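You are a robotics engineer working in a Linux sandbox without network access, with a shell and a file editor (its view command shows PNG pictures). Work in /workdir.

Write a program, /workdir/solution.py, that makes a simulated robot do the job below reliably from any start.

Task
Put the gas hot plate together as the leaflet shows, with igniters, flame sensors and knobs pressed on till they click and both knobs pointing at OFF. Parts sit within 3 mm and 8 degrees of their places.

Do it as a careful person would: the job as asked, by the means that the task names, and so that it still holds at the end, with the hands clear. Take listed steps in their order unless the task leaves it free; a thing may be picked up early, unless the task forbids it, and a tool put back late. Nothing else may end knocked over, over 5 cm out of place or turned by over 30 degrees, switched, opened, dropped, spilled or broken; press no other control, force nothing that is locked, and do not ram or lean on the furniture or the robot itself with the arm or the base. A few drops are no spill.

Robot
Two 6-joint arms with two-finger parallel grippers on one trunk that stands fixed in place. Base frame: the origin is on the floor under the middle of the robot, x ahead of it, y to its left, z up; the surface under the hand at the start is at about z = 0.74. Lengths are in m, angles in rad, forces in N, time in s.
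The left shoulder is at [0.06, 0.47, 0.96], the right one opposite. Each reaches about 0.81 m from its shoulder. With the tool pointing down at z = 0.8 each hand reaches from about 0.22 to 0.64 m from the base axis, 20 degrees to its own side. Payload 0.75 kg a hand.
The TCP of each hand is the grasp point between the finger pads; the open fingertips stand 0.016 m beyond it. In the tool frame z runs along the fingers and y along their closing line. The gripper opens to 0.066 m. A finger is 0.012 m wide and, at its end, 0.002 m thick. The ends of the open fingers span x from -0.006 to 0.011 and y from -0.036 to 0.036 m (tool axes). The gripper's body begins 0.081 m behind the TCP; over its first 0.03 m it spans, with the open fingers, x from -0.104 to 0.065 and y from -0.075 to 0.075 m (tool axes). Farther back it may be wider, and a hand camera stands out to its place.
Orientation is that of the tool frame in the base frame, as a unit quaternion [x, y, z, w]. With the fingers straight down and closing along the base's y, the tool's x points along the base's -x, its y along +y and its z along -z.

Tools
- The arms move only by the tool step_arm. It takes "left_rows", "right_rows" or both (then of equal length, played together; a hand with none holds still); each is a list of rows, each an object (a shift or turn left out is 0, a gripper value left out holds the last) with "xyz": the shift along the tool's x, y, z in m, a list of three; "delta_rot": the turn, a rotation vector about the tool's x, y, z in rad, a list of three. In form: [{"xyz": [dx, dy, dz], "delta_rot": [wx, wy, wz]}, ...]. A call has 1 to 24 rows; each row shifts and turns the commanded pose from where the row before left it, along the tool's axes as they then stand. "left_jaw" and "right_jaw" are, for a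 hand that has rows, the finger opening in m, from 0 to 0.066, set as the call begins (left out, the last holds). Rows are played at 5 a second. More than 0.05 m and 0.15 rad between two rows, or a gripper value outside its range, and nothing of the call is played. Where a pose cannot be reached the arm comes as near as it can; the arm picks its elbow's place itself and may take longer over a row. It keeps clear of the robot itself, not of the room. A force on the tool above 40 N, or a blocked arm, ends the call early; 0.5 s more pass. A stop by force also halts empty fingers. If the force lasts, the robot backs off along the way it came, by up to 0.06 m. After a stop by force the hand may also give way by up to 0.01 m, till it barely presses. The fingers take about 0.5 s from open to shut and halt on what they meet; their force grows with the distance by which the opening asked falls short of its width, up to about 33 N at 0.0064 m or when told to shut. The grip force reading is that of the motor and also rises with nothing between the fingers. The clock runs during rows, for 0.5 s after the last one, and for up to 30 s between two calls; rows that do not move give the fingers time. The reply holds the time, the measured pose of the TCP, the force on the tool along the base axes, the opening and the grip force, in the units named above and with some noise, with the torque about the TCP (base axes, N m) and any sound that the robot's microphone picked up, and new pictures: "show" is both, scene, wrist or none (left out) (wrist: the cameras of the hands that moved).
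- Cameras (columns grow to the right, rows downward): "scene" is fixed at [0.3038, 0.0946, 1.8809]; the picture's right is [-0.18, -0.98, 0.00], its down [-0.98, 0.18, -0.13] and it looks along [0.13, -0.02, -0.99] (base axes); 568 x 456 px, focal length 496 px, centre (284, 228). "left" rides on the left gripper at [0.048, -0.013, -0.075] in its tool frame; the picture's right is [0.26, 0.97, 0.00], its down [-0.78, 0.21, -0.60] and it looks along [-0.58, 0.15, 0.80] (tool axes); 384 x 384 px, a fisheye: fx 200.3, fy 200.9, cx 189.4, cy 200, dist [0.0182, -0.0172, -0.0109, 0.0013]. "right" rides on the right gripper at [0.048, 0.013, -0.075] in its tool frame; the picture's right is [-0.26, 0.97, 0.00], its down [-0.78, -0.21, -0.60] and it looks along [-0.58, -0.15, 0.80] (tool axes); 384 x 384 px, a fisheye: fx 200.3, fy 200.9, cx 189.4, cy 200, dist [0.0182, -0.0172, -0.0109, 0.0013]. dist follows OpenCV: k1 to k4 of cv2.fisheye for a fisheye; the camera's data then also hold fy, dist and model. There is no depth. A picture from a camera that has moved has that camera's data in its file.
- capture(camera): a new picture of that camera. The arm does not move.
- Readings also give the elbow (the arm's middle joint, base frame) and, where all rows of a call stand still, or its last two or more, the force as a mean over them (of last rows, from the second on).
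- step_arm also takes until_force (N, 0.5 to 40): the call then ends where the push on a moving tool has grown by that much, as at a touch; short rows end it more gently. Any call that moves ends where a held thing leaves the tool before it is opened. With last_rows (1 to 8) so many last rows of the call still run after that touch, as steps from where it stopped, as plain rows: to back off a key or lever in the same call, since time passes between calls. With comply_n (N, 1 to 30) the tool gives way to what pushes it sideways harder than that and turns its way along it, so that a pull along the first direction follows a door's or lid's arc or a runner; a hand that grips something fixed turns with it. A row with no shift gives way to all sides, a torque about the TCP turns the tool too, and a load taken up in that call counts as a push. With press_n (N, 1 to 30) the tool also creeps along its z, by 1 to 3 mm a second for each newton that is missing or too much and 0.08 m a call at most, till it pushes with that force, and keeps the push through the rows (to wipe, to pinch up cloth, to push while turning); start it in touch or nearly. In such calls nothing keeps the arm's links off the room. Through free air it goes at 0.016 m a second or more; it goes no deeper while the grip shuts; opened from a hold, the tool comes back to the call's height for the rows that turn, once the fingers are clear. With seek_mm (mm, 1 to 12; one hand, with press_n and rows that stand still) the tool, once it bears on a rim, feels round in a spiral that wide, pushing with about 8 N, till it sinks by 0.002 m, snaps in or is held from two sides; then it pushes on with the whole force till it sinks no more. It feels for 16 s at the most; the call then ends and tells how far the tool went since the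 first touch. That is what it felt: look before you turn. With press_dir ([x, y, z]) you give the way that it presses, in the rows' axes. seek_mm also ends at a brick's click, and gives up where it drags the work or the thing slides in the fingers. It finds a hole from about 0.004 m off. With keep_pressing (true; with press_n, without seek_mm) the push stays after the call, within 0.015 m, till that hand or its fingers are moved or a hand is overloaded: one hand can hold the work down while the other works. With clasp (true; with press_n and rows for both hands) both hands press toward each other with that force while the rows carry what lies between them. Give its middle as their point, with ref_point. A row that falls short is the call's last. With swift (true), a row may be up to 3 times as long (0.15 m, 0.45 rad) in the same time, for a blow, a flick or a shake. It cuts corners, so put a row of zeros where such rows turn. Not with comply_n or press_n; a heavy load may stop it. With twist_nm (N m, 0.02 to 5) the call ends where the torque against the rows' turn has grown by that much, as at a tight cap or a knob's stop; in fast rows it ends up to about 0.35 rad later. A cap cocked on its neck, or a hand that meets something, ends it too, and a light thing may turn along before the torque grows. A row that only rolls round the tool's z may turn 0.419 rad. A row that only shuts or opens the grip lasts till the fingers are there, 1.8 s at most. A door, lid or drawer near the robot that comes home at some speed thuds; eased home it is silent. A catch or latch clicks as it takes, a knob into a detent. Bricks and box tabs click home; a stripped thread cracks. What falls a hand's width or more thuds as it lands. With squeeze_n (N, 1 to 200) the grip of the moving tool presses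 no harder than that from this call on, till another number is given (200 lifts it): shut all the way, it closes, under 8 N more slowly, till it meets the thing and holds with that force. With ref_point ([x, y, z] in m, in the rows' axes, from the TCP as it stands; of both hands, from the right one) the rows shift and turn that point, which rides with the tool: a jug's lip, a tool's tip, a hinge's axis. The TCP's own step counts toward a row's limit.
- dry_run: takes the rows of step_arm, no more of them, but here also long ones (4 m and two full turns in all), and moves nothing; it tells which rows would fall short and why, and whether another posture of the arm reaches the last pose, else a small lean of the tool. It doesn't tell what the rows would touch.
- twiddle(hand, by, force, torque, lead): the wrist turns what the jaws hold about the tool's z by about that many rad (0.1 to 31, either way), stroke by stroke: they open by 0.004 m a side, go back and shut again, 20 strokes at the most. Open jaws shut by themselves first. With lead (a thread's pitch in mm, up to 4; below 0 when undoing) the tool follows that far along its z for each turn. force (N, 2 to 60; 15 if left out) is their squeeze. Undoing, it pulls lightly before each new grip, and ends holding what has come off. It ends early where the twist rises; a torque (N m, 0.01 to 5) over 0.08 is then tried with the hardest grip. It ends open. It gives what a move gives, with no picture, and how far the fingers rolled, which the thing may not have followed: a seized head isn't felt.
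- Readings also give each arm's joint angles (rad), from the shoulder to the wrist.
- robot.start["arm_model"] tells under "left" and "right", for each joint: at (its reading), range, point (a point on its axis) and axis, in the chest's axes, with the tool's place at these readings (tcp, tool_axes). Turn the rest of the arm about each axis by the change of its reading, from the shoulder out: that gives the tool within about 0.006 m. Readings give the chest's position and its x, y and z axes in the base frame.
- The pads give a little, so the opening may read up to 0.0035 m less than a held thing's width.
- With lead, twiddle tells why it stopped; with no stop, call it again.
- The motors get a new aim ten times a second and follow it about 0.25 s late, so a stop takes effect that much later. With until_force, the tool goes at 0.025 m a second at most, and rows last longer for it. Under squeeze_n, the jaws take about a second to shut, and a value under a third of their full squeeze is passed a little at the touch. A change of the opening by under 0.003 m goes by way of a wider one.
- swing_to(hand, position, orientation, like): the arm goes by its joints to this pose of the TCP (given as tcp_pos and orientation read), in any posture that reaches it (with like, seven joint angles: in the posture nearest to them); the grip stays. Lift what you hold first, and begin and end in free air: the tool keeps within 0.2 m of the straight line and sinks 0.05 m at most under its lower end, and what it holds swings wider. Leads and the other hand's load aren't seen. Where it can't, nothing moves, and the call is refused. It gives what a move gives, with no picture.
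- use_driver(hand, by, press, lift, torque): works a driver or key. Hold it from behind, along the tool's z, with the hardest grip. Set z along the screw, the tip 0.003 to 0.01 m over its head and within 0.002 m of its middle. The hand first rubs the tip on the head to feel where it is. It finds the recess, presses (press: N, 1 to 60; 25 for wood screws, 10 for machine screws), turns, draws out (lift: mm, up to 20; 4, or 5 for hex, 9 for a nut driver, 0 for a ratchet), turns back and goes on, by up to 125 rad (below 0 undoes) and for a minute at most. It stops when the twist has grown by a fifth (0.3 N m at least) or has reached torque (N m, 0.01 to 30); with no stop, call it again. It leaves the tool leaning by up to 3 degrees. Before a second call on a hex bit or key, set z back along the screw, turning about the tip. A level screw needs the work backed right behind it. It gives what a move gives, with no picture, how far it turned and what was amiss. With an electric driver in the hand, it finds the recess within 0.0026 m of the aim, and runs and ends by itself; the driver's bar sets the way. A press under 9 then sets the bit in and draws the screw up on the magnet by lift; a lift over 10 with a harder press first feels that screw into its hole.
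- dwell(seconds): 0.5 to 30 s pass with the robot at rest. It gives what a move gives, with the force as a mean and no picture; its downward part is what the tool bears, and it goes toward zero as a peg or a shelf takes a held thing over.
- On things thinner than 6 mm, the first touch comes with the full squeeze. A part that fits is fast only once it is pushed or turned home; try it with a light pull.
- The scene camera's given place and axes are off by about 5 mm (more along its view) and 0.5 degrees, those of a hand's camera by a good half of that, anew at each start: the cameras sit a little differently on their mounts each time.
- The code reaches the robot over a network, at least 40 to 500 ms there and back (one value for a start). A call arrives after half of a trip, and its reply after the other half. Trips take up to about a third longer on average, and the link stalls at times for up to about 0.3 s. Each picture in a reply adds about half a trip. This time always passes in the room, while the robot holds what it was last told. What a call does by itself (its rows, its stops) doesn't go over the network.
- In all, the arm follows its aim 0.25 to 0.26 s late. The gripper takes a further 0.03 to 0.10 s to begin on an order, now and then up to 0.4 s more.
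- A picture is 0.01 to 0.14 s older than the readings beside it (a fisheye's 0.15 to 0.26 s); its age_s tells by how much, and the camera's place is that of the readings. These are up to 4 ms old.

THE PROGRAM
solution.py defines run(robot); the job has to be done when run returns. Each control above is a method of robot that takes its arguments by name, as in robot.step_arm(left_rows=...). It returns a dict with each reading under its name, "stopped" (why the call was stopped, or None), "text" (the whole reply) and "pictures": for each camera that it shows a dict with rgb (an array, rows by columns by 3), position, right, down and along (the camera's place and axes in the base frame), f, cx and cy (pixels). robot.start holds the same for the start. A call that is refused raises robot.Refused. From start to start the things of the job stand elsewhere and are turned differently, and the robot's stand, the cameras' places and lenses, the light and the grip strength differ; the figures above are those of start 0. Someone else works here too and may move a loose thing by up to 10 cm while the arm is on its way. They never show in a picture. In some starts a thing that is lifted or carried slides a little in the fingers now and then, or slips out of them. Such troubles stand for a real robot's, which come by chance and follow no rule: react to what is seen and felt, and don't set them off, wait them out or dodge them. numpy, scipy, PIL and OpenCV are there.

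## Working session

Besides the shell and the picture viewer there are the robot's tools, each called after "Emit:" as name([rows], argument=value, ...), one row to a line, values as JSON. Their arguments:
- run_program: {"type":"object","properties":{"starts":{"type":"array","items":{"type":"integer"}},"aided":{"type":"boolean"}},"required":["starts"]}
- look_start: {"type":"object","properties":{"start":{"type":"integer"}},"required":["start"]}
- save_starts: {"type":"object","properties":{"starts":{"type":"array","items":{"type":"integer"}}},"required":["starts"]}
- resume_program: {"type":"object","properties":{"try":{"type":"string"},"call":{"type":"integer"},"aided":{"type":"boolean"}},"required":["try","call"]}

Start 0 reads:
clock: 0.0
left_tcp_pos: [0.2958, 0.1941, 1.1129]
left_orientation: [0.0, 1.0, 0.004, -0.004]
left_wrist_force: [-0.9, -0.1, 0.2]
left_ft_torque: [-0.01, 0.03, -0.02]
left_gripper_width: 0.066
left_grip_force: 0.1
left_joint angles: [0.862, 0.037, 0.0, 1.351, 0.002, 1.766, 0.86]
left_elbow: [0.106, 0.4171, 1.258]
right_tcp_pos: [0.2825, -0.0652, 1.0576]
right_orientation: [-0.002, 1.0, -0.006, -0.004]
right_wrist_force: [0.4, -0.4, -0.6]
right_ft_torque: [0.02, 0.0, -0.01]
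right_gripper_width: 0.066
right_grip_force: 0.1
right_joint angles: [1.068, 0.384, 0.0, 1.049, 0.0, 1.724, 1.065]
right_elbow: [0.1409, -0.323, 1.2159]
chest position: [-0.0, 0.0, 0.96]
chest axes: [[1.0, 0.0004, 0.0], [-0.0004, 1.0, 0.0], [0.0, 0.0, 1.0]]
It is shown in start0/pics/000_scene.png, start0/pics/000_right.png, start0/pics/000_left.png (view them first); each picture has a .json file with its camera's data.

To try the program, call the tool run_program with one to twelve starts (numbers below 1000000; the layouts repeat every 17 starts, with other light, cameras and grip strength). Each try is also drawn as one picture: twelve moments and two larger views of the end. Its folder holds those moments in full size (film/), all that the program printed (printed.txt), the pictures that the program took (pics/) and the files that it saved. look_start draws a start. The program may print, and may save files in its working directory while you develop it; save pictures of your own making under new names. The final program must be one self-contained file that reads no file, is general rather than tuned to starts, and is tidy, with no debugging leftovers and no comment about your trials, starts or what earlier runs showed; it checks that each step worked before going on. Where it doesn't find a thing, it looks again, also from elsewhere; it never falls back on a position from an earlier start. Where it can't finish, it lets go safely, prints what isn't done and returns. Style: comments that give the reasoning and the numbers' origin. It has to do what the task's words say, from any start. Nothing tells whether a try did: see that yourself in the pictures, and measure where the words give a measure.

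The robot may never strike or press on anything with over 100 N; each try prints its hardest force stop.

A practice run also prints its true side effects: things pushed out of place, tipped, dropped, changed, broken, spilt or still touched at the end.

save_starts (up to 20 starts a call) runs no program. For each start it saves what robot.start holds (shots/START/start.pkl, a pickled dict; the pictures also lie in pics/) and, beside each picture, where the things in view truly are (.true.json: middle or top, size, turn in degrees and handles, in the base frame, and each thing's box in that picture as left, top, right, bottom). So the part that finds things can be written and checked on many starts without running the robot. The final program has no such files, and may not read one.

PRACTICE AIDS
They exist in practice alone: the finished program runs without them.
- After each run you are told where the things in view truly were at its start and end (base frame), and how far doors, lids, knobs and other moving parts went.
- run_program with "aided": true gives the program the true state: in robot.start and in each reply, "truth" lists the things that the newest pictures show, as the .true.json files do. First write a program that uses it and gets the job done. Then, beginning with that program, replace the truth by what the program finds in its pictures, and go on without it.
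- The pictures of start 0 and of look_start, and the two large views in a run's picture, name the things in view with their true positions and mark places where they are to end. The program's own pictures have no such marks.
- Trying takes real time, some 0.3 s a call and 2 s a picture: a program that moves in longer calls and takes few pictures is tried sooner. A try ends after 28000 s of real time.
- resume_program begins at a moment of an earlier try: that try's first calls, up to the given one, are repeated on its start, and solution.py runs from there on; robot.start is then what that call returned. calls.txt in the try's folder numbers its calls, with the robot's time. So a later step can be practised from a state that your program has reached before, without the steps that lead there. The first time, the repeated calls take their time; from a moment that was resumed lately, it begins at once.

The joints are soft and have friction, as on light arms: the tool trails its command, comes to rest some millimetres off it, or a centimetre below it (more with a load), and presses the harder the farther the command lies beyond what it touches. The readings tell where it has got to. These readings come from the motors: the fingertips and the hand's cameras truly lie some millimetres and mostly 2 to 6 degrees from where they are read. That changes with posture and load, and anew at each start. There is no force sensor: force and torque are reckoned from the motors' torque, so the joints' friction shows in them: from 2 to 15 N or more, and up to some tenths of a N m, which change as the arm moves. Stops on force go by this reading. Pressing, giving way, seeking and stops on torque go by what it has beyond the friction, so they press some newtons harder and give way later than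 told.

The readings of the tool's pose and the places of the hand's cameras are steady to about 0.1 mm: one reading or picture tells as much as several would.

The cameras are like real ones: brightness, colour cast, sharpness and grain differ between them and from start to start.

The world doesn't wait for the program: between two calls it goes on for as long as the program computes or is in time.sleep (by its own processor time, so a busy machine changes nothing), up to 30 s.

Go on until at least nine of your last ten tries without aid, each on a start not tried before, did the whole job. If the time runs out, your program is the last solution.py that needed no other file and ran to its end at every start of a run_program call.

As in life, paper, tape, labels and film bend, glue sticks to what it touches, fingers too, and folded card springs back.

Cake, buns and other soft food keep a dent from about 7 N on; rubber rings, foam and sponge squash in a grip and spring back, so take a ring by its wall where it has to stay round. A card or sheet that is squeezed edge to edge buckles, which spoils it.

```bash
cd /workdir; ls -laR . | head -60; cat start0/pics/*.json; nproc; free -g; python3 -c "import cv2, scipy, numpy; print(cv2.__version__, scipy.__version__, numpy.__version__)"
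```

```text
.:
total 16
drwxr-xr-x  4 agent agent 4096 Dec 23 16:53 .
drwxr-xr-x 22 root  root  4096 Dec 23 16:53 ..
drwxr-xr-x  2 agent agent 4096 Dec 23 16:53 pics
drwxr-xr-x  3 agent agent 4096 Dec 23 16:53 start0

./pics:
total 8
drwxr-xr-x 2 agent agent 4096 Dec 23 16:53 .
drwxr-xr-x 4 agent agent 4096 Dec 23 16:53 ..

./start0:
total 12
drwxr-xr-x 3 agent agent 4096 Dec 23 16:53 .
drwxr-xr-x 4 agent agent 4096 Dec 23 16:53 ..
drwxr-xr-x 2 agent agent 4096 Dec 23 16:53 pics

./start0/pics:
total 856
drwxr-xr-x 2 agent agent   4096 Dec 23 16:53 .
drwxr-xr-x 3 agent agent   4096 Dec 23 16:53 ..
-rw-r--r-- 1 agent agent    273 Jan  1  1970 000_left.json
-rw-r--r-- 1 agent agent 242186 Jan  1  1970 000_left.png
-rw-r--r-- 1 agent agent    276 Jan  1  1970 000_right.json
-rw-r--r-- 1 agent agent 242132 Jan  1  1970 000_right.png
-rw-r--r-- 1 agent agent    198 Jan  1  1970 000_scene.json
-rw-r--r-- 1 agent agent 363173 Jan  1  1970 000_scene.png
{"position": [0.2481, 0.1813, 1.1868], "right": [-0.256, 0.9666, 0.0092], "down": [0.7806, 0.2011, 0.5918], "along": [0.5702, 0.1587, -0.806], "f": 200.3, "cx": 189.4, "cy": 200.0, "fy": 200.9, "dist": [0.0182, -0.0172, -0.0109, 0.0013], "model": "fisheye", "age_s": 0.212}{"position": [0.2341, -0.0512, 1.1316], "right": [0.2528, 0.9675, -0.0134], "down": [0.78, -0.1956, 0.5944], "along": [0.5724, -0.1608, -0.8041], "f": 200.3, "cx": 189.4, "cy": 200.0, "fy": 200.9, "dist": [0.0182, -0.0172, -0.0109, 0.0013], "model": "fisheye", "age_s": 0.222}{"position": [0.3038, 0.0946, 1.8809], "right": [-0.1771, -0.9842, 0.0], "down": [-0.9759, 0.1756, -0.1297], "along": [0.1277, -0.023, -0.9915], "f": 495.8, "cx": 284.0, "cy": 228.0, "age_s": 0.082}2
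               total        used        free      shared  buff/cache   available
Mem:               3           0           3           0           0           3
Swap:              0           0           0
4.12.0 1.16.1 2.3.5
```

View /workdir/start0/pics/000_scene.png

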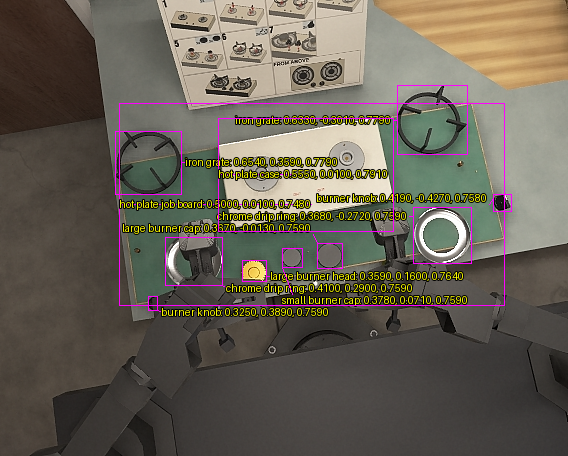

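View /workdir/start0/pics/000_right.png

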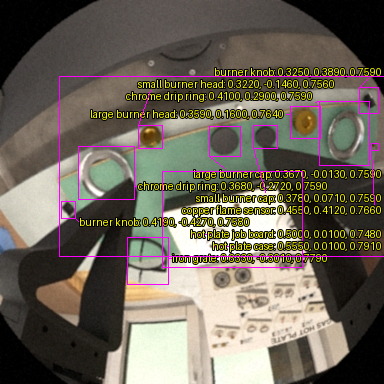

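View /workdir/start0/pics/000_left.png

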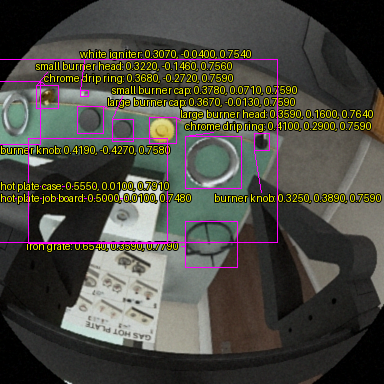

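Emit:
save_starts(starts=[0,1,2,3,4,5,6,7,8,9,10,11,12,13,14,15,16])

```text
shots/0: start.pkl, pics/000_scene.true.json, pics/000_right.true.json, pics/000_left.true.json
shots/1: start.pkl, pics/000_scene.true.json, pics/000_right.true.json, pics/000_left.true.json
shots/2: start.pkl, pics/000_scene.true.json, pics/000_right.true.json, pics/000_left.true.json
shots/3: start.pkl, pics/000_scene.true.json, pics/000_right.true.json, pics/000_left.true.json
shots/4: start.pkl, pics/000_scene.true.json, pics/000_right.true.json, pics/000_left.true.json
shots/5: start.pkl, pics/000_scene.true.json, pics/000_right.true.json, pics/000_left.true.json
shots/6: start.pkl, pics/000_scene.true.json, pics/000_right.true.json, pics/000_left.true.json
shots/7: start.pkl, pics/000_scene.true.json, pics/000_right.true.json, pics/000_left.true.json
shots/8: start.pkl, pics/000_scene.true.json, pics/000_right.true.json, pics/000_left.true.json
shots/9: start.pkl, pics/000_scene.true.json, pics/000_right.true.json, pics/000_left.true.json
shots/10: start.pkl, pics/000_scene.true.json, pics/000_right.true.json, pics/000_left.true.json
shots/11: start.pkl, pics/000_scene.true.json, pics/000_right.true.json, pics/000_left.true.json
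shots/12: start.pkl, pics/000_scene.true.json, pics/000_right.true.json, pics/000_left.true.json
shots/13: start.pkl, pics/000_scene.true.json, pics/000_right.true.json, pics/000_left.true.json
shots/14: start.pkl, pics/000_scene.true.json, pics/000_right.true.json, pics/000_left.true.json
shots/15: start.pkl, pics/000_scene.true.json, pics/000_right.true.json, pics/000_left.true.json
shots/16: start.pkl, pics/000_scene.true.json, pics/000_right.true.json, pics/000_left.true.json
```

```bash
cd /workdir; ls shots/0 shots/0/pics; cat shots/0/pics/000_scene.true.json; echo; cat shots/0/pics/000_right.true.json; python3 -c "
import pickle
d=pickle.load(open('shots/0/start.pkl','rb'))
for k,v in d.items():
    if k=='pictures':
        for c,p in v.items(): print(c,{a:(b if a!='rgb' else b.shape) for a,b in p.items()})
    else: print(k,':',v)
"
```

```text
shots/0:
pics
start.pkl

shots/0/pics:
000_left.json
000_left.png
000_left.true.json
000_right.json
000_right.png
000_right.true.json
000_scene.json
000_scene.png
000_scene.true.json
{"time_s": 0.0, "things": [{"name": "chrome drip ring", "centre": [0.41, 0.29, 0.759], "size": [0.128, 0.125, 0.014], "yaw": -90.0, "tilt": 0, "foot_top_z": [0.752, 0.766], "box": [165, 237, 222, 285]}, {"name": "large burner head", "centre": [0.359, 0.16, 0.764], "size": [0.054, 0.054, 0.024], "yaw": 162.0, "tilt": 0, "foot_top_z": [0.752, 0.776], "box": [242, 260, 266, 281]}, {"name": "large burner cap", "centre": [0.367, -0.013, 0.759], "size": [0.056, 0.056, 0.015], "yaw": -75.0, "tilt": 0, "foot_top_z": [0.752, 0.767], "box": [317, 243, 342, 268]}, {"name": "iron grate", "centre": [0.654, 0.359, 0.779], "size": [0.148, 0.148, 0.054], "yaw": -19.0, "tilt": 0, "foot_top_z": [0.752, 0.806], "box": [115, 131, 181, 194]}, {"name": "chrome drip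 ring", "centre": [0.368, -0.272, 0.759], "size": [0.128, 0.125, 0.014], "yaw": 38.0, "tilt": 0, "foot_top_z": [0.752, 0.766], "box": [413, 207, 471, 263]}, {"name": "small burner head", "centre": [0.322, -0.146, 0.756], "size": [0.042, 0.042, 0.024], "yaw": -89.0, "tilt": 45, "foot_top_z": [0.733, 0.78]}, {"name": "small burner cap", "centre": [0.378, 0.071, 0.759], "size": [0.044, 0.044, 0.015], "yaw": -136.0, "tilt": 0, "foot_top_z": [0.752, 0.767], "box": [282, 248, 302, 267]}, {"name": "iron grate", "centre": [0.633, -0.301, 0.779], "size": [0.148, 0.148, 0.054], "yaw": 17.0, "tilt": 0, "foot_top_z": [0.752, 0.806], "box": [397, 85, 467, 154]}, {"name": "copper flame sensor", "centre": [0.455, 0.412, 0.766], "size": [0.01, 0.01, 0.029], "yaw": 25.0, "tilt": 0, "foot_top_z": [0.752, 0.781]}, {"name": "burner knob", "centre": [0.325, 0.389, 0.759], "size": [0.036, 0.036, 0.023], "yaw": 97.0, "tilt": 33, "foot_top_z": [0.739, 0.78], "box": [148, 296, 157, 310]}, {"name": "white igniter", "centre": [0.307, -0.04, 0.754], "size": [0.01, 0.01, 0.028], "yaw": 81.0, "tilt": 0, "foot_top_z": [0.74, 0.768]}, {"name": "burner knob", "centre": [0.419, -0.427, 0.758], "size": [0.036, 0.036, 0.023], "yaw": -75.0, "tilt": 28, "foot_top_z": [0.738, 0.779], "box": [493, 194, 511, 211]}, {"name": "hot plate job board", "centre": [0.5, 0.01, 0.748], "size": [0.85, 0.33, 0.017], "yaw": -90.0, "tilt": 0, "foot_top_z": [0.74, 0.757], "box": [119, 103, 504, 305]}, {"name": "hot plate case", "centre": [0.555, 0.01, 0.791], "size": [0.36, 0.19, 0.078], "yaw": -90.0, "tilt": 0, "foot_top_z": [0.752, 0.83], "box": [218, 118, 393, 231]}]}
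{"time_s": 0.0, "things": [{"name": "chrome drip ring", "centre": [0.41, 0.29, 0.759], "size": [0.128, 0.125, 0.014], "yaw": -90.0, "tilt": 0, "foot_top_z": [0.752, 0.766], "box": [319, 101, 369, 165]}, {"name": "large burner head", "centre": [0.359, 0.16, 0.764], "size": [0.054, 0.054, 0.024], "yaw": 162.0, "tilt": 0, "foot_top_z": [0.752, 0.776], "box": [290, 106, 320, 138]}, {"name": "large burner cap", "centre": [0.367, -0.013, 0.759], "size": [0.056, 0.056, 0.015], "yaw": -75.0, "tilt": 0, "foot_top_z": [0.752, 0.767], "box": [209, 126, 240, 156]}, {"name": "iron grate", "centre": [0.654, 0.359, 0.779], "size": [0.148, 0.148, 0.054], "yaw": -19.0, "tilt": 0, "foot_top_z": [0.752, 0.806]}, {"name": "chrome drip ring", "centre": [0.368, -0.272, 0.759], "size": [0.128, 0.125, 0.014], "yaw": 38.0, "tilt": 0, "foot_top_z": [0.752, 0.766], "box": [78, 146, 134, 199]}, {"name": "small burner head", "centre": [0.322, -0.146, 0.756], "size": [0.042, 0.042, 0.024], "yaw": -89.0, "tilt": 45, "foot_top_z": [0.733, 0.78], "box": [138, 125, 162, 148]}, {"name": "small burner cap", "centre": [0.378, 0.071, 0.759], "size": [0.044, 0.044, 0.015], "yaw": -136.0, "tilt": 0, "foot_top_z": [0.752, 0.767], "box": [253, 125, 277, 148]}, {"name": "iron grate", "centre": [0.633, -0.301, 0.779], "size": [0.148, 0.148, 0.054], "yaw": 17.0, "tilt": 0, "foot_top_z": [0.752, 0.806], "box": [127, 237, 168, 284]}, {"name": "copper flame sensor", "centre": [0.455, 0.412, 0.766], "size": [0.01, 0.01, 0.029], "yaw": 25.0, "tilt": 0, "foot_top_z": [0.752, 0.781], "box": [371, 143, 378, 150]}, {"name": "burner knob", "centre": [0.325, 0.389, 0.759], "size": [0.036, 0.036, 0.023], "yaw": 97.0, "tilt": 33, "foot_top_z": [0.739, 0.78], "box": [359, 87, 378, 113]}, {"name": "white igniter", "centre": [0.307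, -0.04, 0.754], "size": [0.01, 0.01, 0.028], "yaw": 81.0, "tilt": 0, "foot_top_z": [0.74, 0.768]}, {"name": "burner knob", "centre": [0.419, -0.427, 0.758], "size": [0.036, 0.036, 0.023], "yaw": -75.0, "tilt": 28, "foot_top_z": [0.738, 0.779], "box": [61, 201, 75, 218]}, {"name": "hot plate job board", "centre": [0.5, 0.01, 0.748], "size": [0.85, 0.33, 0.017], "yaw": -90.0, "tilt": 0, "foot_top_z": [0.74, 0.757], "box": [59, 76, 388, 256]}, {"name": "hot plate case", "centre": [0.555, 0.01, 0.791], "size": [0.36, 0.19, 0.078], "yaw": -90.0, "tilt": 0, "foot_top_z": [0.752, 0.83], "box": [162, 171, 302, 267]}]}stopped : None
text : clock: 0.0
left_tcp_pos: [0.2958, 0.1941, 1.1129]
left_orientation: [0.0, 1.0, 0.004, -0.004]
left_wrist_force: [-0.9, -0.1, 0.2]
left_ft_torque: [-0.01, 0.03, -0.02]
left_gripper_width: 0.066
left_grip_force: 0.1
left_joint angles: [0.862, 0.037, 0.0, 1.351, 0.002, 1.766, 0.86]
left_elbow: [0.106, 0.4171, 1.258]
right_tcp_pos: [0.2825, -0.0652, 1.0576]
right_orientation: [-0.002, 1.0, -0.006, -0.004]
right_wrist_force: [0.4, -0.4, -0.6]
right_ft_torque: [0.02, 0.0, -0.01]
right_gripper_width: 0.066
right_grip_force: 0.1
right_joint angles: [1.068, 0.384, 0.0, 1.049, 0.0, 1.724, 1.065]
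right_elbow: [0.1409, -0.323, 1.2159]
chest position: [-0.0, 0.0, 0.96]
chest axes: [[1.0, 0.0004, 0.0], [-0.0004, 1.0, 0.0], [0.0, 0.0, 1.0]]
clock : 0.0
left_tcp_pos : [0.2958, 0.1941, 1.1129]
left_orientation : [0.0, 1.0, 0.004, -0.004]
left_wrist_force : [-0.9, -0.1, 0.2]
left_ft_torque : [-0.01, 0.03, -0.02]
left_gripper_width : 0.066
left_grip_force : 0.1
left_joint angles : [0.862, 0.037, 0.0, 1.351, 0.002, 1.766, 0.86]
left_elbow : [0.106, 0.4171, 1.258]
right_tcp_pos : [0.2825, -0.0652, 1.0576]
right_orientation : [-0.002, 1.0, -0.006, -0.004]
right_wrist_force : [0.4, -0.4, -0.6]
right_ft_torque : [0.02, 0.0, -0.01]
right_gripper_width : 0.066
right_grip_force : 0.1
right_joint angles : [1.068, 0.384, 0.0, 1.049, 0.0, 1.724, 1.065]
right_elbow : [0.1409, -0.323, 1.2159]
chest position : [-0.0, 0.0, 0.96]
chest axes : [[1.0, 0.0004, 0.0], [-0.0004, 1.0, 0.0], [0.0, 0.0, 1.0]]
scene {'position': array([0.3038, 0.0946, 1.8809]), 'right': array([-0.1771, -0.9842,  0.    ]), 'down': array([-0.9759,  0.1756, -0.1297]), 'along': array([ 0.1277, -0.023 , -0.9915]), 'f': 495.8, 'cx': 284.0, 'cy': 228.0, 'age_s': 0.082, 'rgb': (456, 568, 3)}
right {'position': array([ 0.2341, -0.0512,  1.1316]), 'right': array([ 0.2528,  0.9675, -0.0134]), 'down': array([ 0.78  , -0.1956,  0.5944]), 'along': array([ 0.5724, -0.1608, -0.8041]), 'f': 200.3, 'cx': 189.4, 'cy': 200.0, 'fy': 200.9, 'dist': array([ 0.0182, -0.0172, -0.0109,  0.0013]), 'model': 'fisheye', 'age_s': 0.222, 'rgb': (384, 384, 3)}
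left {'position': array([0.2481, 0.1813, 1.1868]), 'right': array([-0.256 ,  0.9666,  0.0092]), 'down': array([0.7806, 0.2011, 0.5918]), 'along': array([ 0.5702,  0.1587, -0.806 ]), 'f': 200.3, 'cx': 189.4, 'cy': 200.0, 'fy': 200.9, 'dist': array([ 0.0182, -0.0172, -0.0109,  0.0013]), 'model': 'fisheye', 'age_s': 0.212, 'rgb': (384, 384, 3)}
arm_model : {'left': {'at': [0.86237, 0.03613, 0.0, 1.35054, 0.00244, 1.76645, 0.86115], 'range': [[-3.05433, 3.05433], [-1.81514, 1.22173], [0.0, 0.0], [0.03491, 3.10669], [-3.05433, 3.05433], [-1.8326, 2.19911], [-3.05433, 3.05433]], 'point': [[0.06, 0.47, -0.0481], [0.06, 0.47, 0.0], [0.06, 0.47, 0.0], [0.1058, 0.4166, 0.2977], [0.2337, 0.2673, 0.3343], [0.2977, 0.1927, 0.3526], [0.2967, 0.1934, 0.2479]], 'axis': [[0.0, 0.0, -1.0], [0.7593, 0.6507, 0.0], [0.0, 0.0, 0.0], [0.7593, 0.6507, 0.0], [-0.6397, 0.7465, -0.1832], [0.7596, 0.6504, -0.0024], [0.0093, -0.0071, 0.9999]], 'slides': [False, False, False, False, False, False, False], 'tcp': [0.2959, 0.1941, 0.1529], 'tool_axes': [[-1.0, 0.0007, 0.0085], [0.0007, 1.0, 0.0071], [-0.0085, 0.0071, -0.9999]]}, 'right': {'at': [1.06849, 0.38415, 0.0, 1.04824, 0.00017, 1.72404, 1.065], 'range': [[-3.05433, 3.05433], [-1.81514, 1.22173], [0.0, 0.0], [0.03491, 3.10669], [-3.05433, 3.05433], [-1.8326, 2.19911], [-3.05433, 3.05433]], 'point': [[0.06, -0.47, -0.048], [0.06, -0.47, 0.0], [0.06, -0.47, 0.0], [0.1407, -0.3231, 0.2558], [0.2361, -0.1495, 0.2834], [0.2838, -0.0627, 0.2973], [0.283, -0.064, 0.1925]], 'axis': [[0.0, 0.0, 1.0], [-0.8764, 0.4815, 0.0], [0.0, 0.0, 0.0], [-0.8764, 0.4815, 0.0], [0.4769, 0.868, 0.1381], [-0.8765, 0.4815, 0.0002], [-0.0072, -0.0127, -0.9999]], 'slides': [False, False, False, False, False, False, False], 'tcp': [0.2824, -0.0652, 0.0975], 'tool_axes': [[-1.0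, -0.0026, 0.0065], [-0.0027, 0.9999, -0.0127], [-0.0064, -0.0127, -0.9999]]}}
```

```bash
cd /workdir; mkdir -p tmp; cat > ov.py <<'E'
import pickle, cv2, numpy as np, json
ims=[]
for s in range(17):
    d=pickle.load(open(f'shots/{s}/start.pkl','rb'))
    im=d['pictures']['scene']['rgb'][:,:,::-1].copy()
    print(s,im.shape,d['pictures']['scene']['position'],d['pictures']['scene']['f'],d['pictures']['scene']['along'],d['left_tcp_pos'],d['right_tcp_pos'],d['pictures']['left']['rgb'].shape, d['pictures']['left']['f'])
    cv2.putText(im,str(s),(10,30),0,1,(0,0,255),2)
    ims.append(im)
ims.append(ims[0]*0)
for k in range(3):
    g=np.vstack([np.hstack(ims[k*6+r*3:k*6+r*3+3]) for r in range(2)])
    cv2.imwrite(f'tmp/ov{k}.png',g)
E
python3 ov.py
```

```text
0 (456, 568, 3) [0.3038 0.0946 1.8809] 495.8 [ 0.1277 -0.023  -0.9915] [0.2958, 0.1941, 1.1129] [0.2825, -0.0652, 1.0576] (384, 384, 3) 200.3
1 (456, 568, 3) [0.1357 0.3113 2.1449] 602.0 [ 0.2277 -0.2055 -0.9518] [0.3122, 0.1688, 1.0906] [0.3407, -0.0955, 1.0337] (384, 384, 3) 200.3
2 (456, 568, 3) [ 0.0104 -0.0476  1.8448] 542.6 [ 0.3796  0.0599 -0.9232] [0.373, 0.19, 1.0235] [0.3364, -0.1098, 1.0426] (384, 384, 3) 200.3
3 (456, 568, 3) [0.0543 0.0846 2.2584] 626.4 [ 0.2375 -0.0337 -0.9708] [0.3568, 0.3276, 1.0172] [0.2863, -0.0439, 1.05] (384, 384, 3) 200.3
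4 (456, 568, 3) [0.0741 0.2239 2.2363] 626.4 [ 0.2328 -0.1286 -0.964 ] [0.2982, 0.192, 1.1062] [0.2759, -0.0896, 1.057] (384, 384, 3) 200.3
5 (456, 568, 3) [0.1803 0.3407 2.2043] 588.7 [ 0.2012 -0.1626 -0.966 ] [0.3256, 0.2635, 1.1179] [0.3544, -0.0028, 0.9893] (384, 384, 3) 200.3
6 (456, 568, 3) [0.147  0.0208 1.8311] 541.4 [ 0.3318  0.0668 -0.941 ] [0.3429, 0.2926, 1.0459] [0.3505, -0.0464, 0.9921] (384, 384, 3) 200.3
7 (456, 568, 3) [-0.3192  0.7941  1.7187] 626.4 [ 0.5627 -0.5298 -0.6346] [0.4228, 0.337, 1.0369] [0.3496, -0.057, 1.0342] (384, 384, 3) 200.3
8 (456, 568, 3) [-0.2137 -0.7574  1.7016] 626.4 [ 0.4655  0.6196 -0.632 ] [0.3891, 0.411, 1.111] [0.3539, -0.0158, 1.0158] (384, 384, 3) 200.3
9 (456, 568, 3) [ 0.3356 -0.1408  1.9022] 522.4 [ 0.1451  0.048  -0.9883] [0.3131, 0.1655, 1.0597] [0.3416, -0.0916, 0.9923] (384, 384, 3) 200.3
10 (456, 568, 3) [ 0.2793 -0.3657  1.8753] 423.3 [ 0.1854  0.3166 -0.9303] [0.3297, 0.2575, 1.1041] [0.2856, -0.051, 1.0726] (384, 384, 3) 200.3
11 (456, 568, 3) [ 0.108  -0.3155  2.2113] 626.4 [ 0.231   0.1987 -0.9524] [0.3382, 0.2467, 1.0877] [0.3384, -0.1039, 0.9926] (384, 384, 3) 200.3
12 (456, 568, 3) [0.1918 0.1423 1.8584] 445.3 [ 0.1669 -0.0614 -0.9841] [0.3627, 0.3809, 1.0942] [0.29, 0.0047, 1.0398] (384, 384, 3) 200.3
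13 (456, 568, 3) [-0.0677  0.7766  1.8213] 626.4 [ 0.4229 -0.5181 -0.7434] [0.2983, 0.1914, 1.0983] [0.3521, -0.0369, 0.9912] (384, 384, 3) 200.3
14 (456, 568, 3) [0.2444 0.1339 1.8983] 467.5 [ 0.1496 -0.0598 -0.9869] [0.4152, 0.322, 1.0511] [0.3514, -0.0384, 0.9925] (384, 384, 3) 200.3
15 (456, 568, 3) [ 0.1463 -0.0626  1.8845] 507.7 [ 0.2466  0.0911 -0.9648] [0.3832, 0.2655, 1.0544] [0.3524, -0.0337, 0.9911] (384, 384, 3) 200.3
16 (456, 568, 3) [ 0.1417 -0.1162  1.8208] 433.5 [ 0.2395  0.1421 -0.9605] [0.4203, 0.2875, 1.0178] [0.3308, -0.1273, 1.033] (384, 384, 3) 200.3
```

View /workdir/tmp/ov0.png

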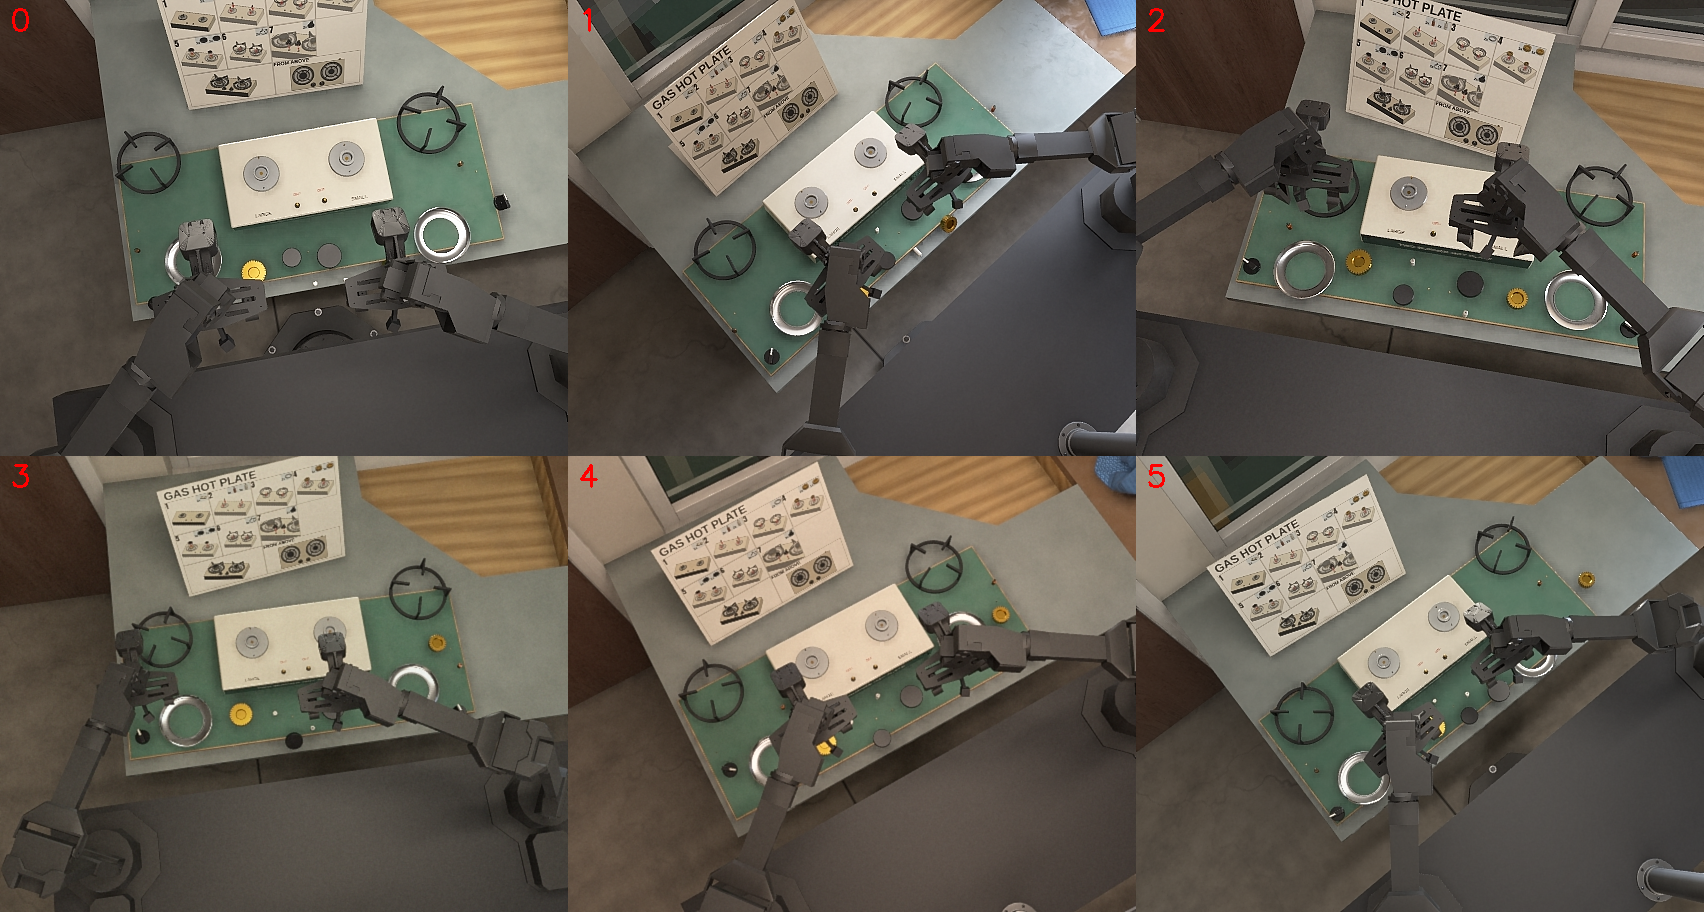

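View /workdir/tmp/ov1.png

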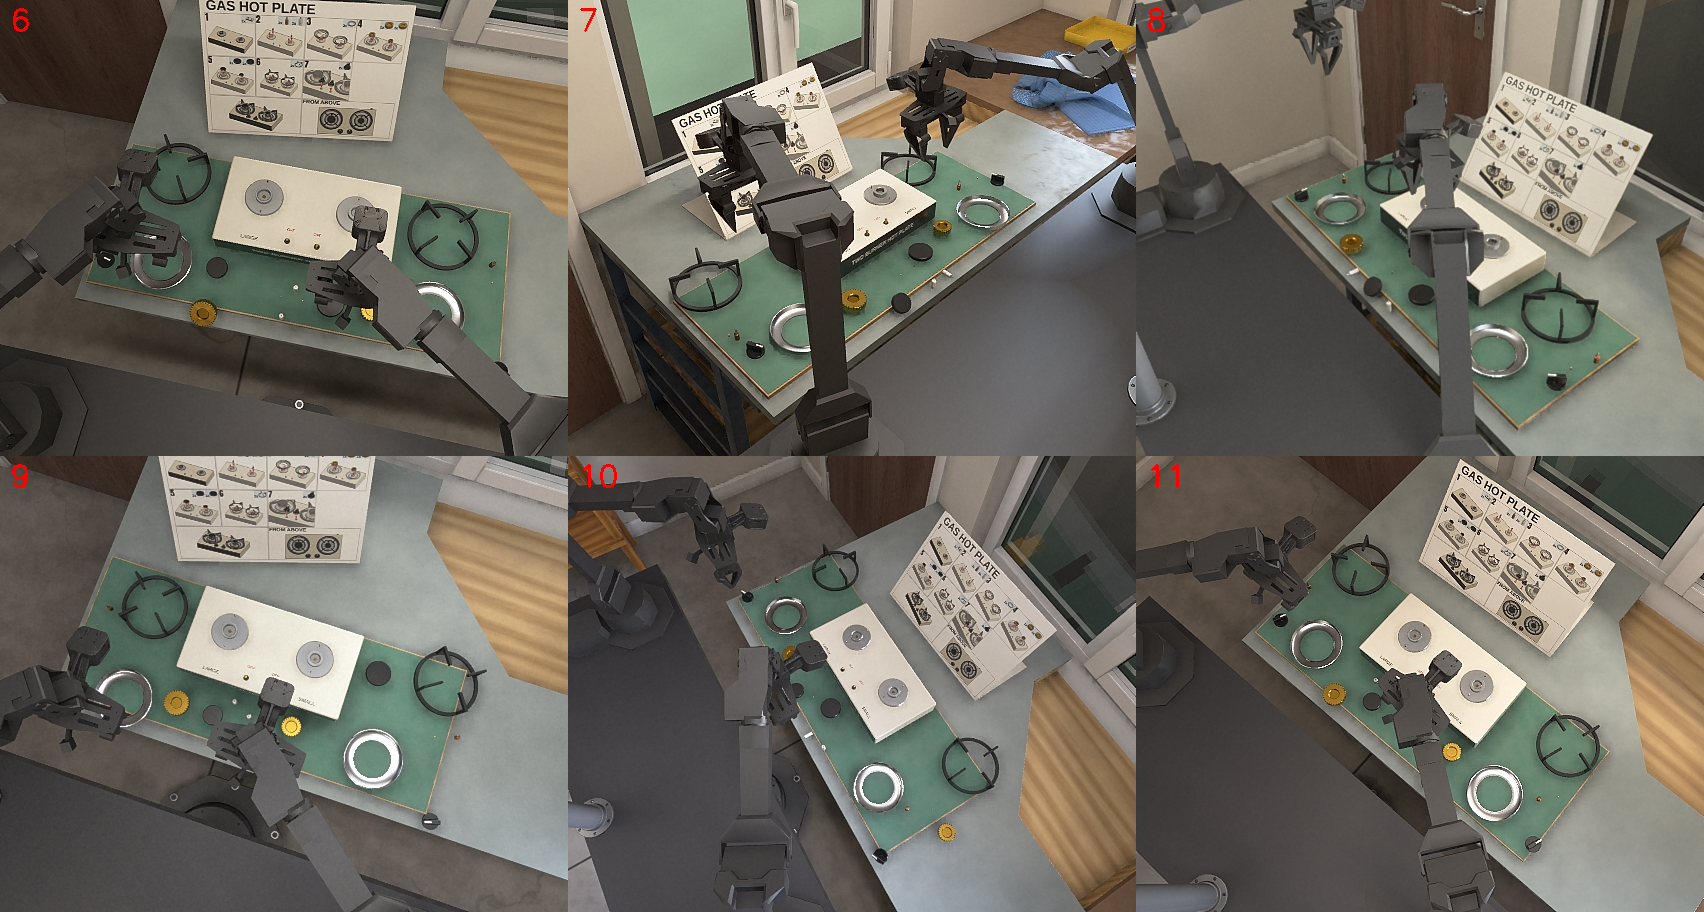

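View /workdir/tmp/ov2.png

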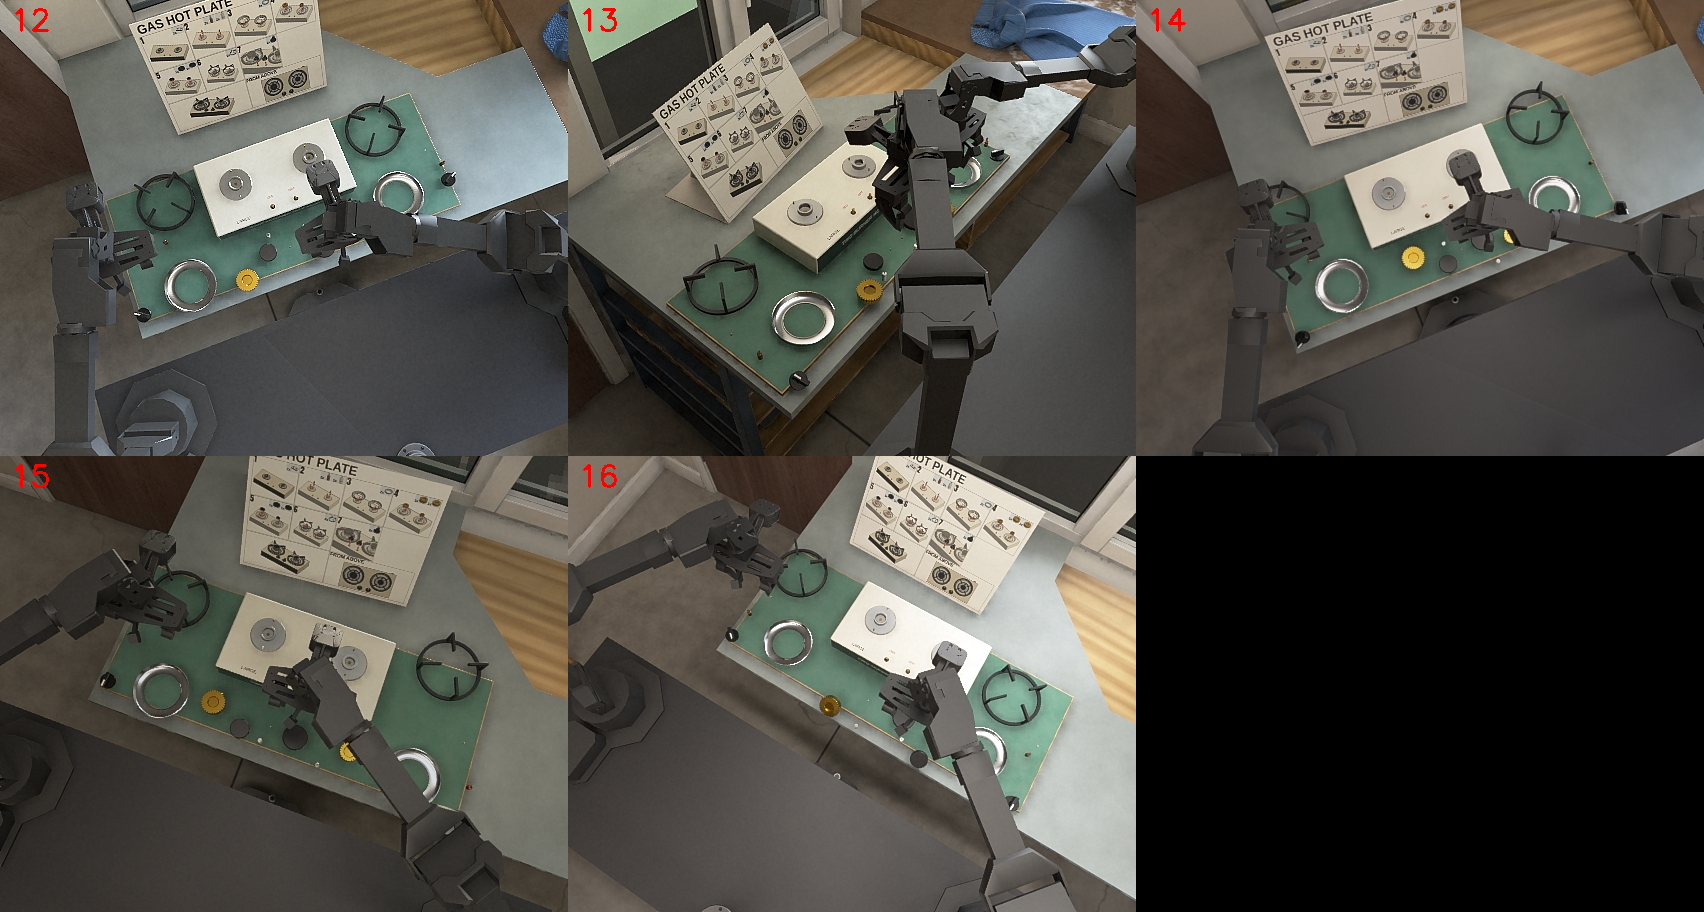

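```bash
cd /workdir; cat > tr.py <<'E'
import json,collections
T=collections.defaultdict(list)
for s in range(17):
    seen={}
    for c in ('scene','left','right'):
        for t in json.load(open(f'shots/{s}/pics/000_{c}.true.json'))['things']:
            seen[(t['name'],tuple(t['centre']))]=t
    for (n,c),t in seen.items():
        T[n].append((s,c,t['yaw'],t['tilt'],t['foot_top_z'][0]))
for n,l in T.items():
    print(n)
    print('  '+' | '.join(f"{s}:{c[0]:.3f},{c[1]:.3f} y{y:.0f}"+(f" T{ti}" if ti else "")+(f" z{z}" if z!=0.752 else "") for s,c,y,ti,z in l))
E
python3 tr.py
```

```text
chrome drip ring
  0:0.410,0.290 y-90 | 0:0.368,-0.272 y38 | 1:0.410,0.240 y-90 | 1:0.410,-0.320 y-90 | 2:0.331,0.245 y92 | 2:0.360,-0.320 y-90 | 3:0.360,0.290 y-90 | 3:0.360,-0.270 y-90 | 4:0.360,0.290 y-90 | 4:0.411,-0.258 y179 | 5:0.383,0.364 y-176 | 5:0.364,-0.161 y-2 | 6:0.410,0.340 y-90 | 6:0.410,-0.220 y-90 | 7:0.360,0.290 y-90 | 7:0.345,-0.271 y-107 | 8:0.360,0.340 y-90 | 8:0.360,-0.220 y-90 | 9:0.364,0.237 y167 | 9:0.410,-0.320 y-90 | 10:0.436,0.299 y-98 | 10:0.410,-0.270 y-90 | 11:0.360,0.240 y-90 | 11:0.360,-0.320 y-90 | 12:0.330,0.344 y75 | 12:0.360,-0.220 y-90 | 13:0.460,0.290 y-90 | 13:0.460,-0.270 y-90 | 14:0.360,0.290 y-90 | 14:0.360,-0.270 y-90 | 15:0.326,0.293 y175 | 15:0.335,-0.294 y-34 | 16:0.410,0.240 y-90 | 16:0.410,-0.320 y-90
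large burner head
  0:0.359,0.160 y162 | 1:0.336,0.119 y18 | 2:0.363,0.135 y-5 | 3:0.354,0.155 y77 | 4:0.340,0.170 y-90 | 5:0.371,0.156 y96 | 6:0.323,0.227 y172 T37 z0.73 | 7:0.340,0.170 y-90 | 8:0.308,0.204 y-40 | 9:0.390,0.120 y-90 | 10:0.390,0.170 y-90 | 11:0.293,0.116 y-54 | 12:0.293,0.209 y153 | 13:0.394,0.160 y5 | 14:0.358,0.106 y5 | 15:0.340,0.170 y-90 | 16:0.326,0.056 y156 T43 z0.728
large burner cap
  0:0.367,-0.013 y-75 | 1:0.405,-0.126 y-172 | 2:0.357,-0.102 y41 | 3:0.340,-0.068 y-90 | 4:0.340,-0.068 y-90 | 5:0.342,-0.030 y-122 | 6:0.390,-0.018 y-90 | 7:0.351,-0.050 y168 | 8:0.340,-0.018 y-90 | 9:0.593,-0.277 y57 | 10:0.409,-0.023 y-174 | 11:0.290,-0.196 y-104 | 12:0.306,0.003 y-179 | 13:0.440,-0.068 y-90 | 14:0.340,-0.068 y-90 | 15:0.330,-0.028 y-48 | 16:0.390,-0.118 y-90
iron grate
  0:0.654,0.359 y-19 | 0:0.633,-0.301 y17 | 1:0.635,0.276 y-147 | 1:0.617,-0.336 y-114 | 2:0.530,0.246 y-90 | 2:0.612,-0.361 y-169 | 3:0.576,0.326 y107 | 3:0.610,-0.333 y-151 | 4:0.586,0.347 y-150 | 4:0.610,-0.296 y163 | 5:0.601,0.386 y-84 | 5:0.634,-0.297 y-14 | 6:0.610,0.362 y75 | 6:0.580,-0.226 y-90 | 7:0.597,0.359 y115 | 7:0.601,-0.279 y84 | 8:0.546,0.380 y93 | 8:0.530,-0.226 y-90 | 9:0.580,0.246 y-90 | 9:0.624,-0.429 y79 T8 z0.736 | 10:0.645,0.368 y134 | 10:0.649,-0.344 y47 | 11:0.586,0.298 y162 | 11:0.560,-0.382 y-64 | 12:0.554,0.339 y-91 | 12:0.550,-0.232 y-171 | 13:0.651,0.332 y8 | 13:0.680,-0.345 y5 | 14:0.585,0.372 y-80 | 14:0.582,-0.319 y-163 | 15:0.549,0.347 y-95 | 15:0.603,-0.307 y-26 | 16:0.603,0.325 y-94 | 16:0.580,-0.326 y-90
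small burner head
  0:0.322,-0.146 y-89 T45 z0.733 | 1:0.324,-0.165 y81 T51 z0.73 | 2:0.340,-0.200 y-90 | 3:0.465,-0.350 y-84 | 4:0.410,-0.367 y-4 | 5:0.425,-0.409 y6 z0.74 | 6:0.390,-0.100 y-90 | 7:0.368,-0.145 y37 | 8:0.340,-0.100 y-90 | 9:0.420,-0.132 y-98 | 10:0.499,-0.449 y-6 z0.74 | 11:0.368,-0.186 y-170 | 12:0.340,-0.100 y-90 | 13:0.401,-0.133 y94 | 14:0.321,-0.138 y47 | 15:0.340,-0.150 y-90 | 16:0.390,-0.200 y-90
small burner cap
  0:0.378,0.071 y-136 | 1:0.354,0.010 y144 | 2:0.311,0.031 y167 | 3:0.276,0.037 y-101 T39 z0.732 | 4:0.286,0.045 y-46 | 5:0.340,0.068 y-76 | 6:0.416,0.223 y-115 | 7:0.276,0.094 y106 T38 z0.731 | 8:0.276,0.069 y151 T38 z0.731 | 9:0.390,0.038 y-90 | 10:0.351,0.071 y176 | 11:0.340,0.038 y-90 | 12:0.340,0.138 y-90 | 13:0.440,0.088 y-90 | 14:0.314,0.033 y-162 | 15:0.306,0.094 y-2 | 16:0.323,-0.199 y-25 T33 z0.731
copper flame sensor
  0:0.455,0.412 y25 | 1:0.468,0.381 y26 | 2:0.421,0.302 y-62 | 2:0.482,-0.441 y-63 | 3:0.438,0.396 y-123 | 4:0.496,-0.404 y29 | 5:0.470,0.444 y154 | 6:0.537,-0.331 y-62 | 7:0.433,0.397 y-25 | 7:0.453,-0.311 y-76 | 8:0.434,0.441 y58 | 8:0.500,-0.352 y37 | 10:0.467,0.426 y135 | 10:0.445,-0.352 y77 | 11:0.462,0.364 y-96 | 11:0.416,-0.405 y-100 | 12:0.454,0.370 y34 | 12:0.401,-0.360 y41 | 13:0.469,0.406 y-31 | 13:0.453,-0.406 y-9 | 14:0.449,0.341 y-73 | 14:0.417,-0.400 y-63 | 15:0.420,0.393 y-7 | 15:0.361,-0.423 y47 z0.74 | 16:0.428,0.375 y-84
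burner knob
  0:0.325,0.389 y97 T33 z0.739 | 0:0.419,-0.427 y-75 T28 z0.738 | 1:0.366,0.355 y-138 | 1:0.351,-0.438 y129 | 2:0.321,0.358 y-27 | 2:0.319,-0.433 y-30 | 3:0.336,0.399 y-72 | 3:0.288,-0.373 y-74 | 4:0.397,0.395 y144 | 4:0.289,-0.383 y-105 | 5:0.357,0.466 y-13 | 5:0.339,-0.328 y148 | 6:0.388,0.456 y167 | 6:0.323,-0.361 y172 T28 z0.739 | 7:0.382,0.390 y116 | 7:0.404,-0.410 y-70 | 8:0.312,0.449 y-89 | 8:0.405,-0.340 y48 | 9:0.346,0.349 y-1 | 9:0.324,-0.479 y15 z0.74 | 10:0.365,0.420 y27 | 10:0.326,-0.414 y30 T35 z0.737 | 11:0.350,0.355 y-115 | 11:0.329,-0.457 y-110 | 12:0.303,0.475 y-33 | 12:0.357,-0.360 y-151 | 13:0.375,0.396 y-75 T33 z0.737 | 13:0.409,-0.386 y-29 | 14:0.276,0.421 y38 T37 z0.736 | 14:0.283,-0.421 y106 T35 z0.735 | 15:0.305,0.419 y89 | 15:0.276,-0.433 y-125 z0.74 | 16:0.353,0.380 y139 | 16:0.343,-0.437 y83
white igniter
  0:0.307,-0.040 y81 z0.74 | 1:0.423,-0.024 y13 | 1:0.319,-0.064 y-93 T90 z0.738 | 2:0.384,0.024 y172 | 2:0.293,-0.100 y26 | 3:0.346,0.073 y11 | 3:0.297,-0.011 y-164 | 4:0.355,0.091 y162 | 4:0.380,0.003 y73 | 5:0.422,0.113 y141 | 5:0.385,0.038 y-90 | 6:0.343,0.073 y46 | 6:0.405,0.056 y-41 | 7:0.269,-0.002 y121 z0.74 | 7:0.270,-0.054 y91 T90 z0.738 | 8:0.270,0.144 y86 T90 z0.738 | 8:0.272,0.005 y111 z0.74 | 9:0.412,-0.038 y103 | 10:0.318,-0.053 y-90 T90 z0.74 | 10:0.339,-0.109 y-72 | 11:0.384,0.065 y56 | 11:0.354,-0.040 y96 | 12:0.380,0.123 y-89 | 12:0.369,0.032 y-120 | 13:0.397,0.106 y81 | 13:0.390,0.000 y-46 | 14:0.363,0.025 y-48 | 14:0.275,-0.083 y-8 z0.74 | 15:0.296,0.042 y57 | 15:0.289,-0.094 y-172 | 16:0.313,-0.025 y-171 z0.74 | 16:0.339,-0.139 y-115
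hot plate job board
  0:0.500,0.010 y-90 z0.74 | 1:0.500,-0.040 y-90 z0.74 | 2:0.450,-0.040 y-90 z0.74 | 3:0.450,0.010 y-90 z0.74 | 4:0.450,0.010 y-90 z0.74 | 5:0.500,0.060 y-90 z0.74 | 6:0.500,0.060 y-90 z0.74 | 7:0.450,0.010 y-90 z0.74 | 8:0.450,0.060 y-90 z0.74 | 9:0.500,-0.040 y-90 z0.74 | 10:0.500,0.010 y-90 z0.74 | 11:0.450,-0.040 y-90 z0.74 | 12:0.450,0.060 y-90 z0.74 | 13:0.550,0.010 y-90 z0.74 | 14:0.450,0.010 y-90 z0.74 | 15:0.450,0.010 y-90 z0.74 | 16:0.500,-0.040 y-90 z0.74
hot plate case
  0:0.555,0.010 y-90 | 1:0.555,-0.040 y-90 | 2:0.505,-0.040 y-90 | 3:0.505,0.010 y-90 | 4:0.505,0.010 y-90 | 5:0.555,0.060 y-90 | 6:0.555,0.060 y-90 | 7:0.505,0.010 y-90 | 8:0.505,0.060 y-90 | 9:0.555,-0.040 y-90 | 10:0.555,0.010 y-90 | 11:0.505,-0.040 y-90 | 12:0.505,0.060 y-90 | 13:0.605,0.010 y-90 | 14:0.505,0.010 y-90 | 15:0.505,0.010 y-90 | 16:0.555,-0.040 y-90
```

```bash
cd /workdir; cat > ov2.py <<'E'
import pickle, cv2, numpy as np, json
d=pickle.load(open(f'shots/6/start.pkl','rb'))
im=d['pictures']['scene']['rgb'][:,:,::-1].copy()
cv2.imwrite('tmp/a.png',cv2.resize(im[0:290,180:440],None,fx=5,fy=5,interpolation=cv2.INTER_CUBIC))
E
python3 ov2.py
```

```text
(no output)
```

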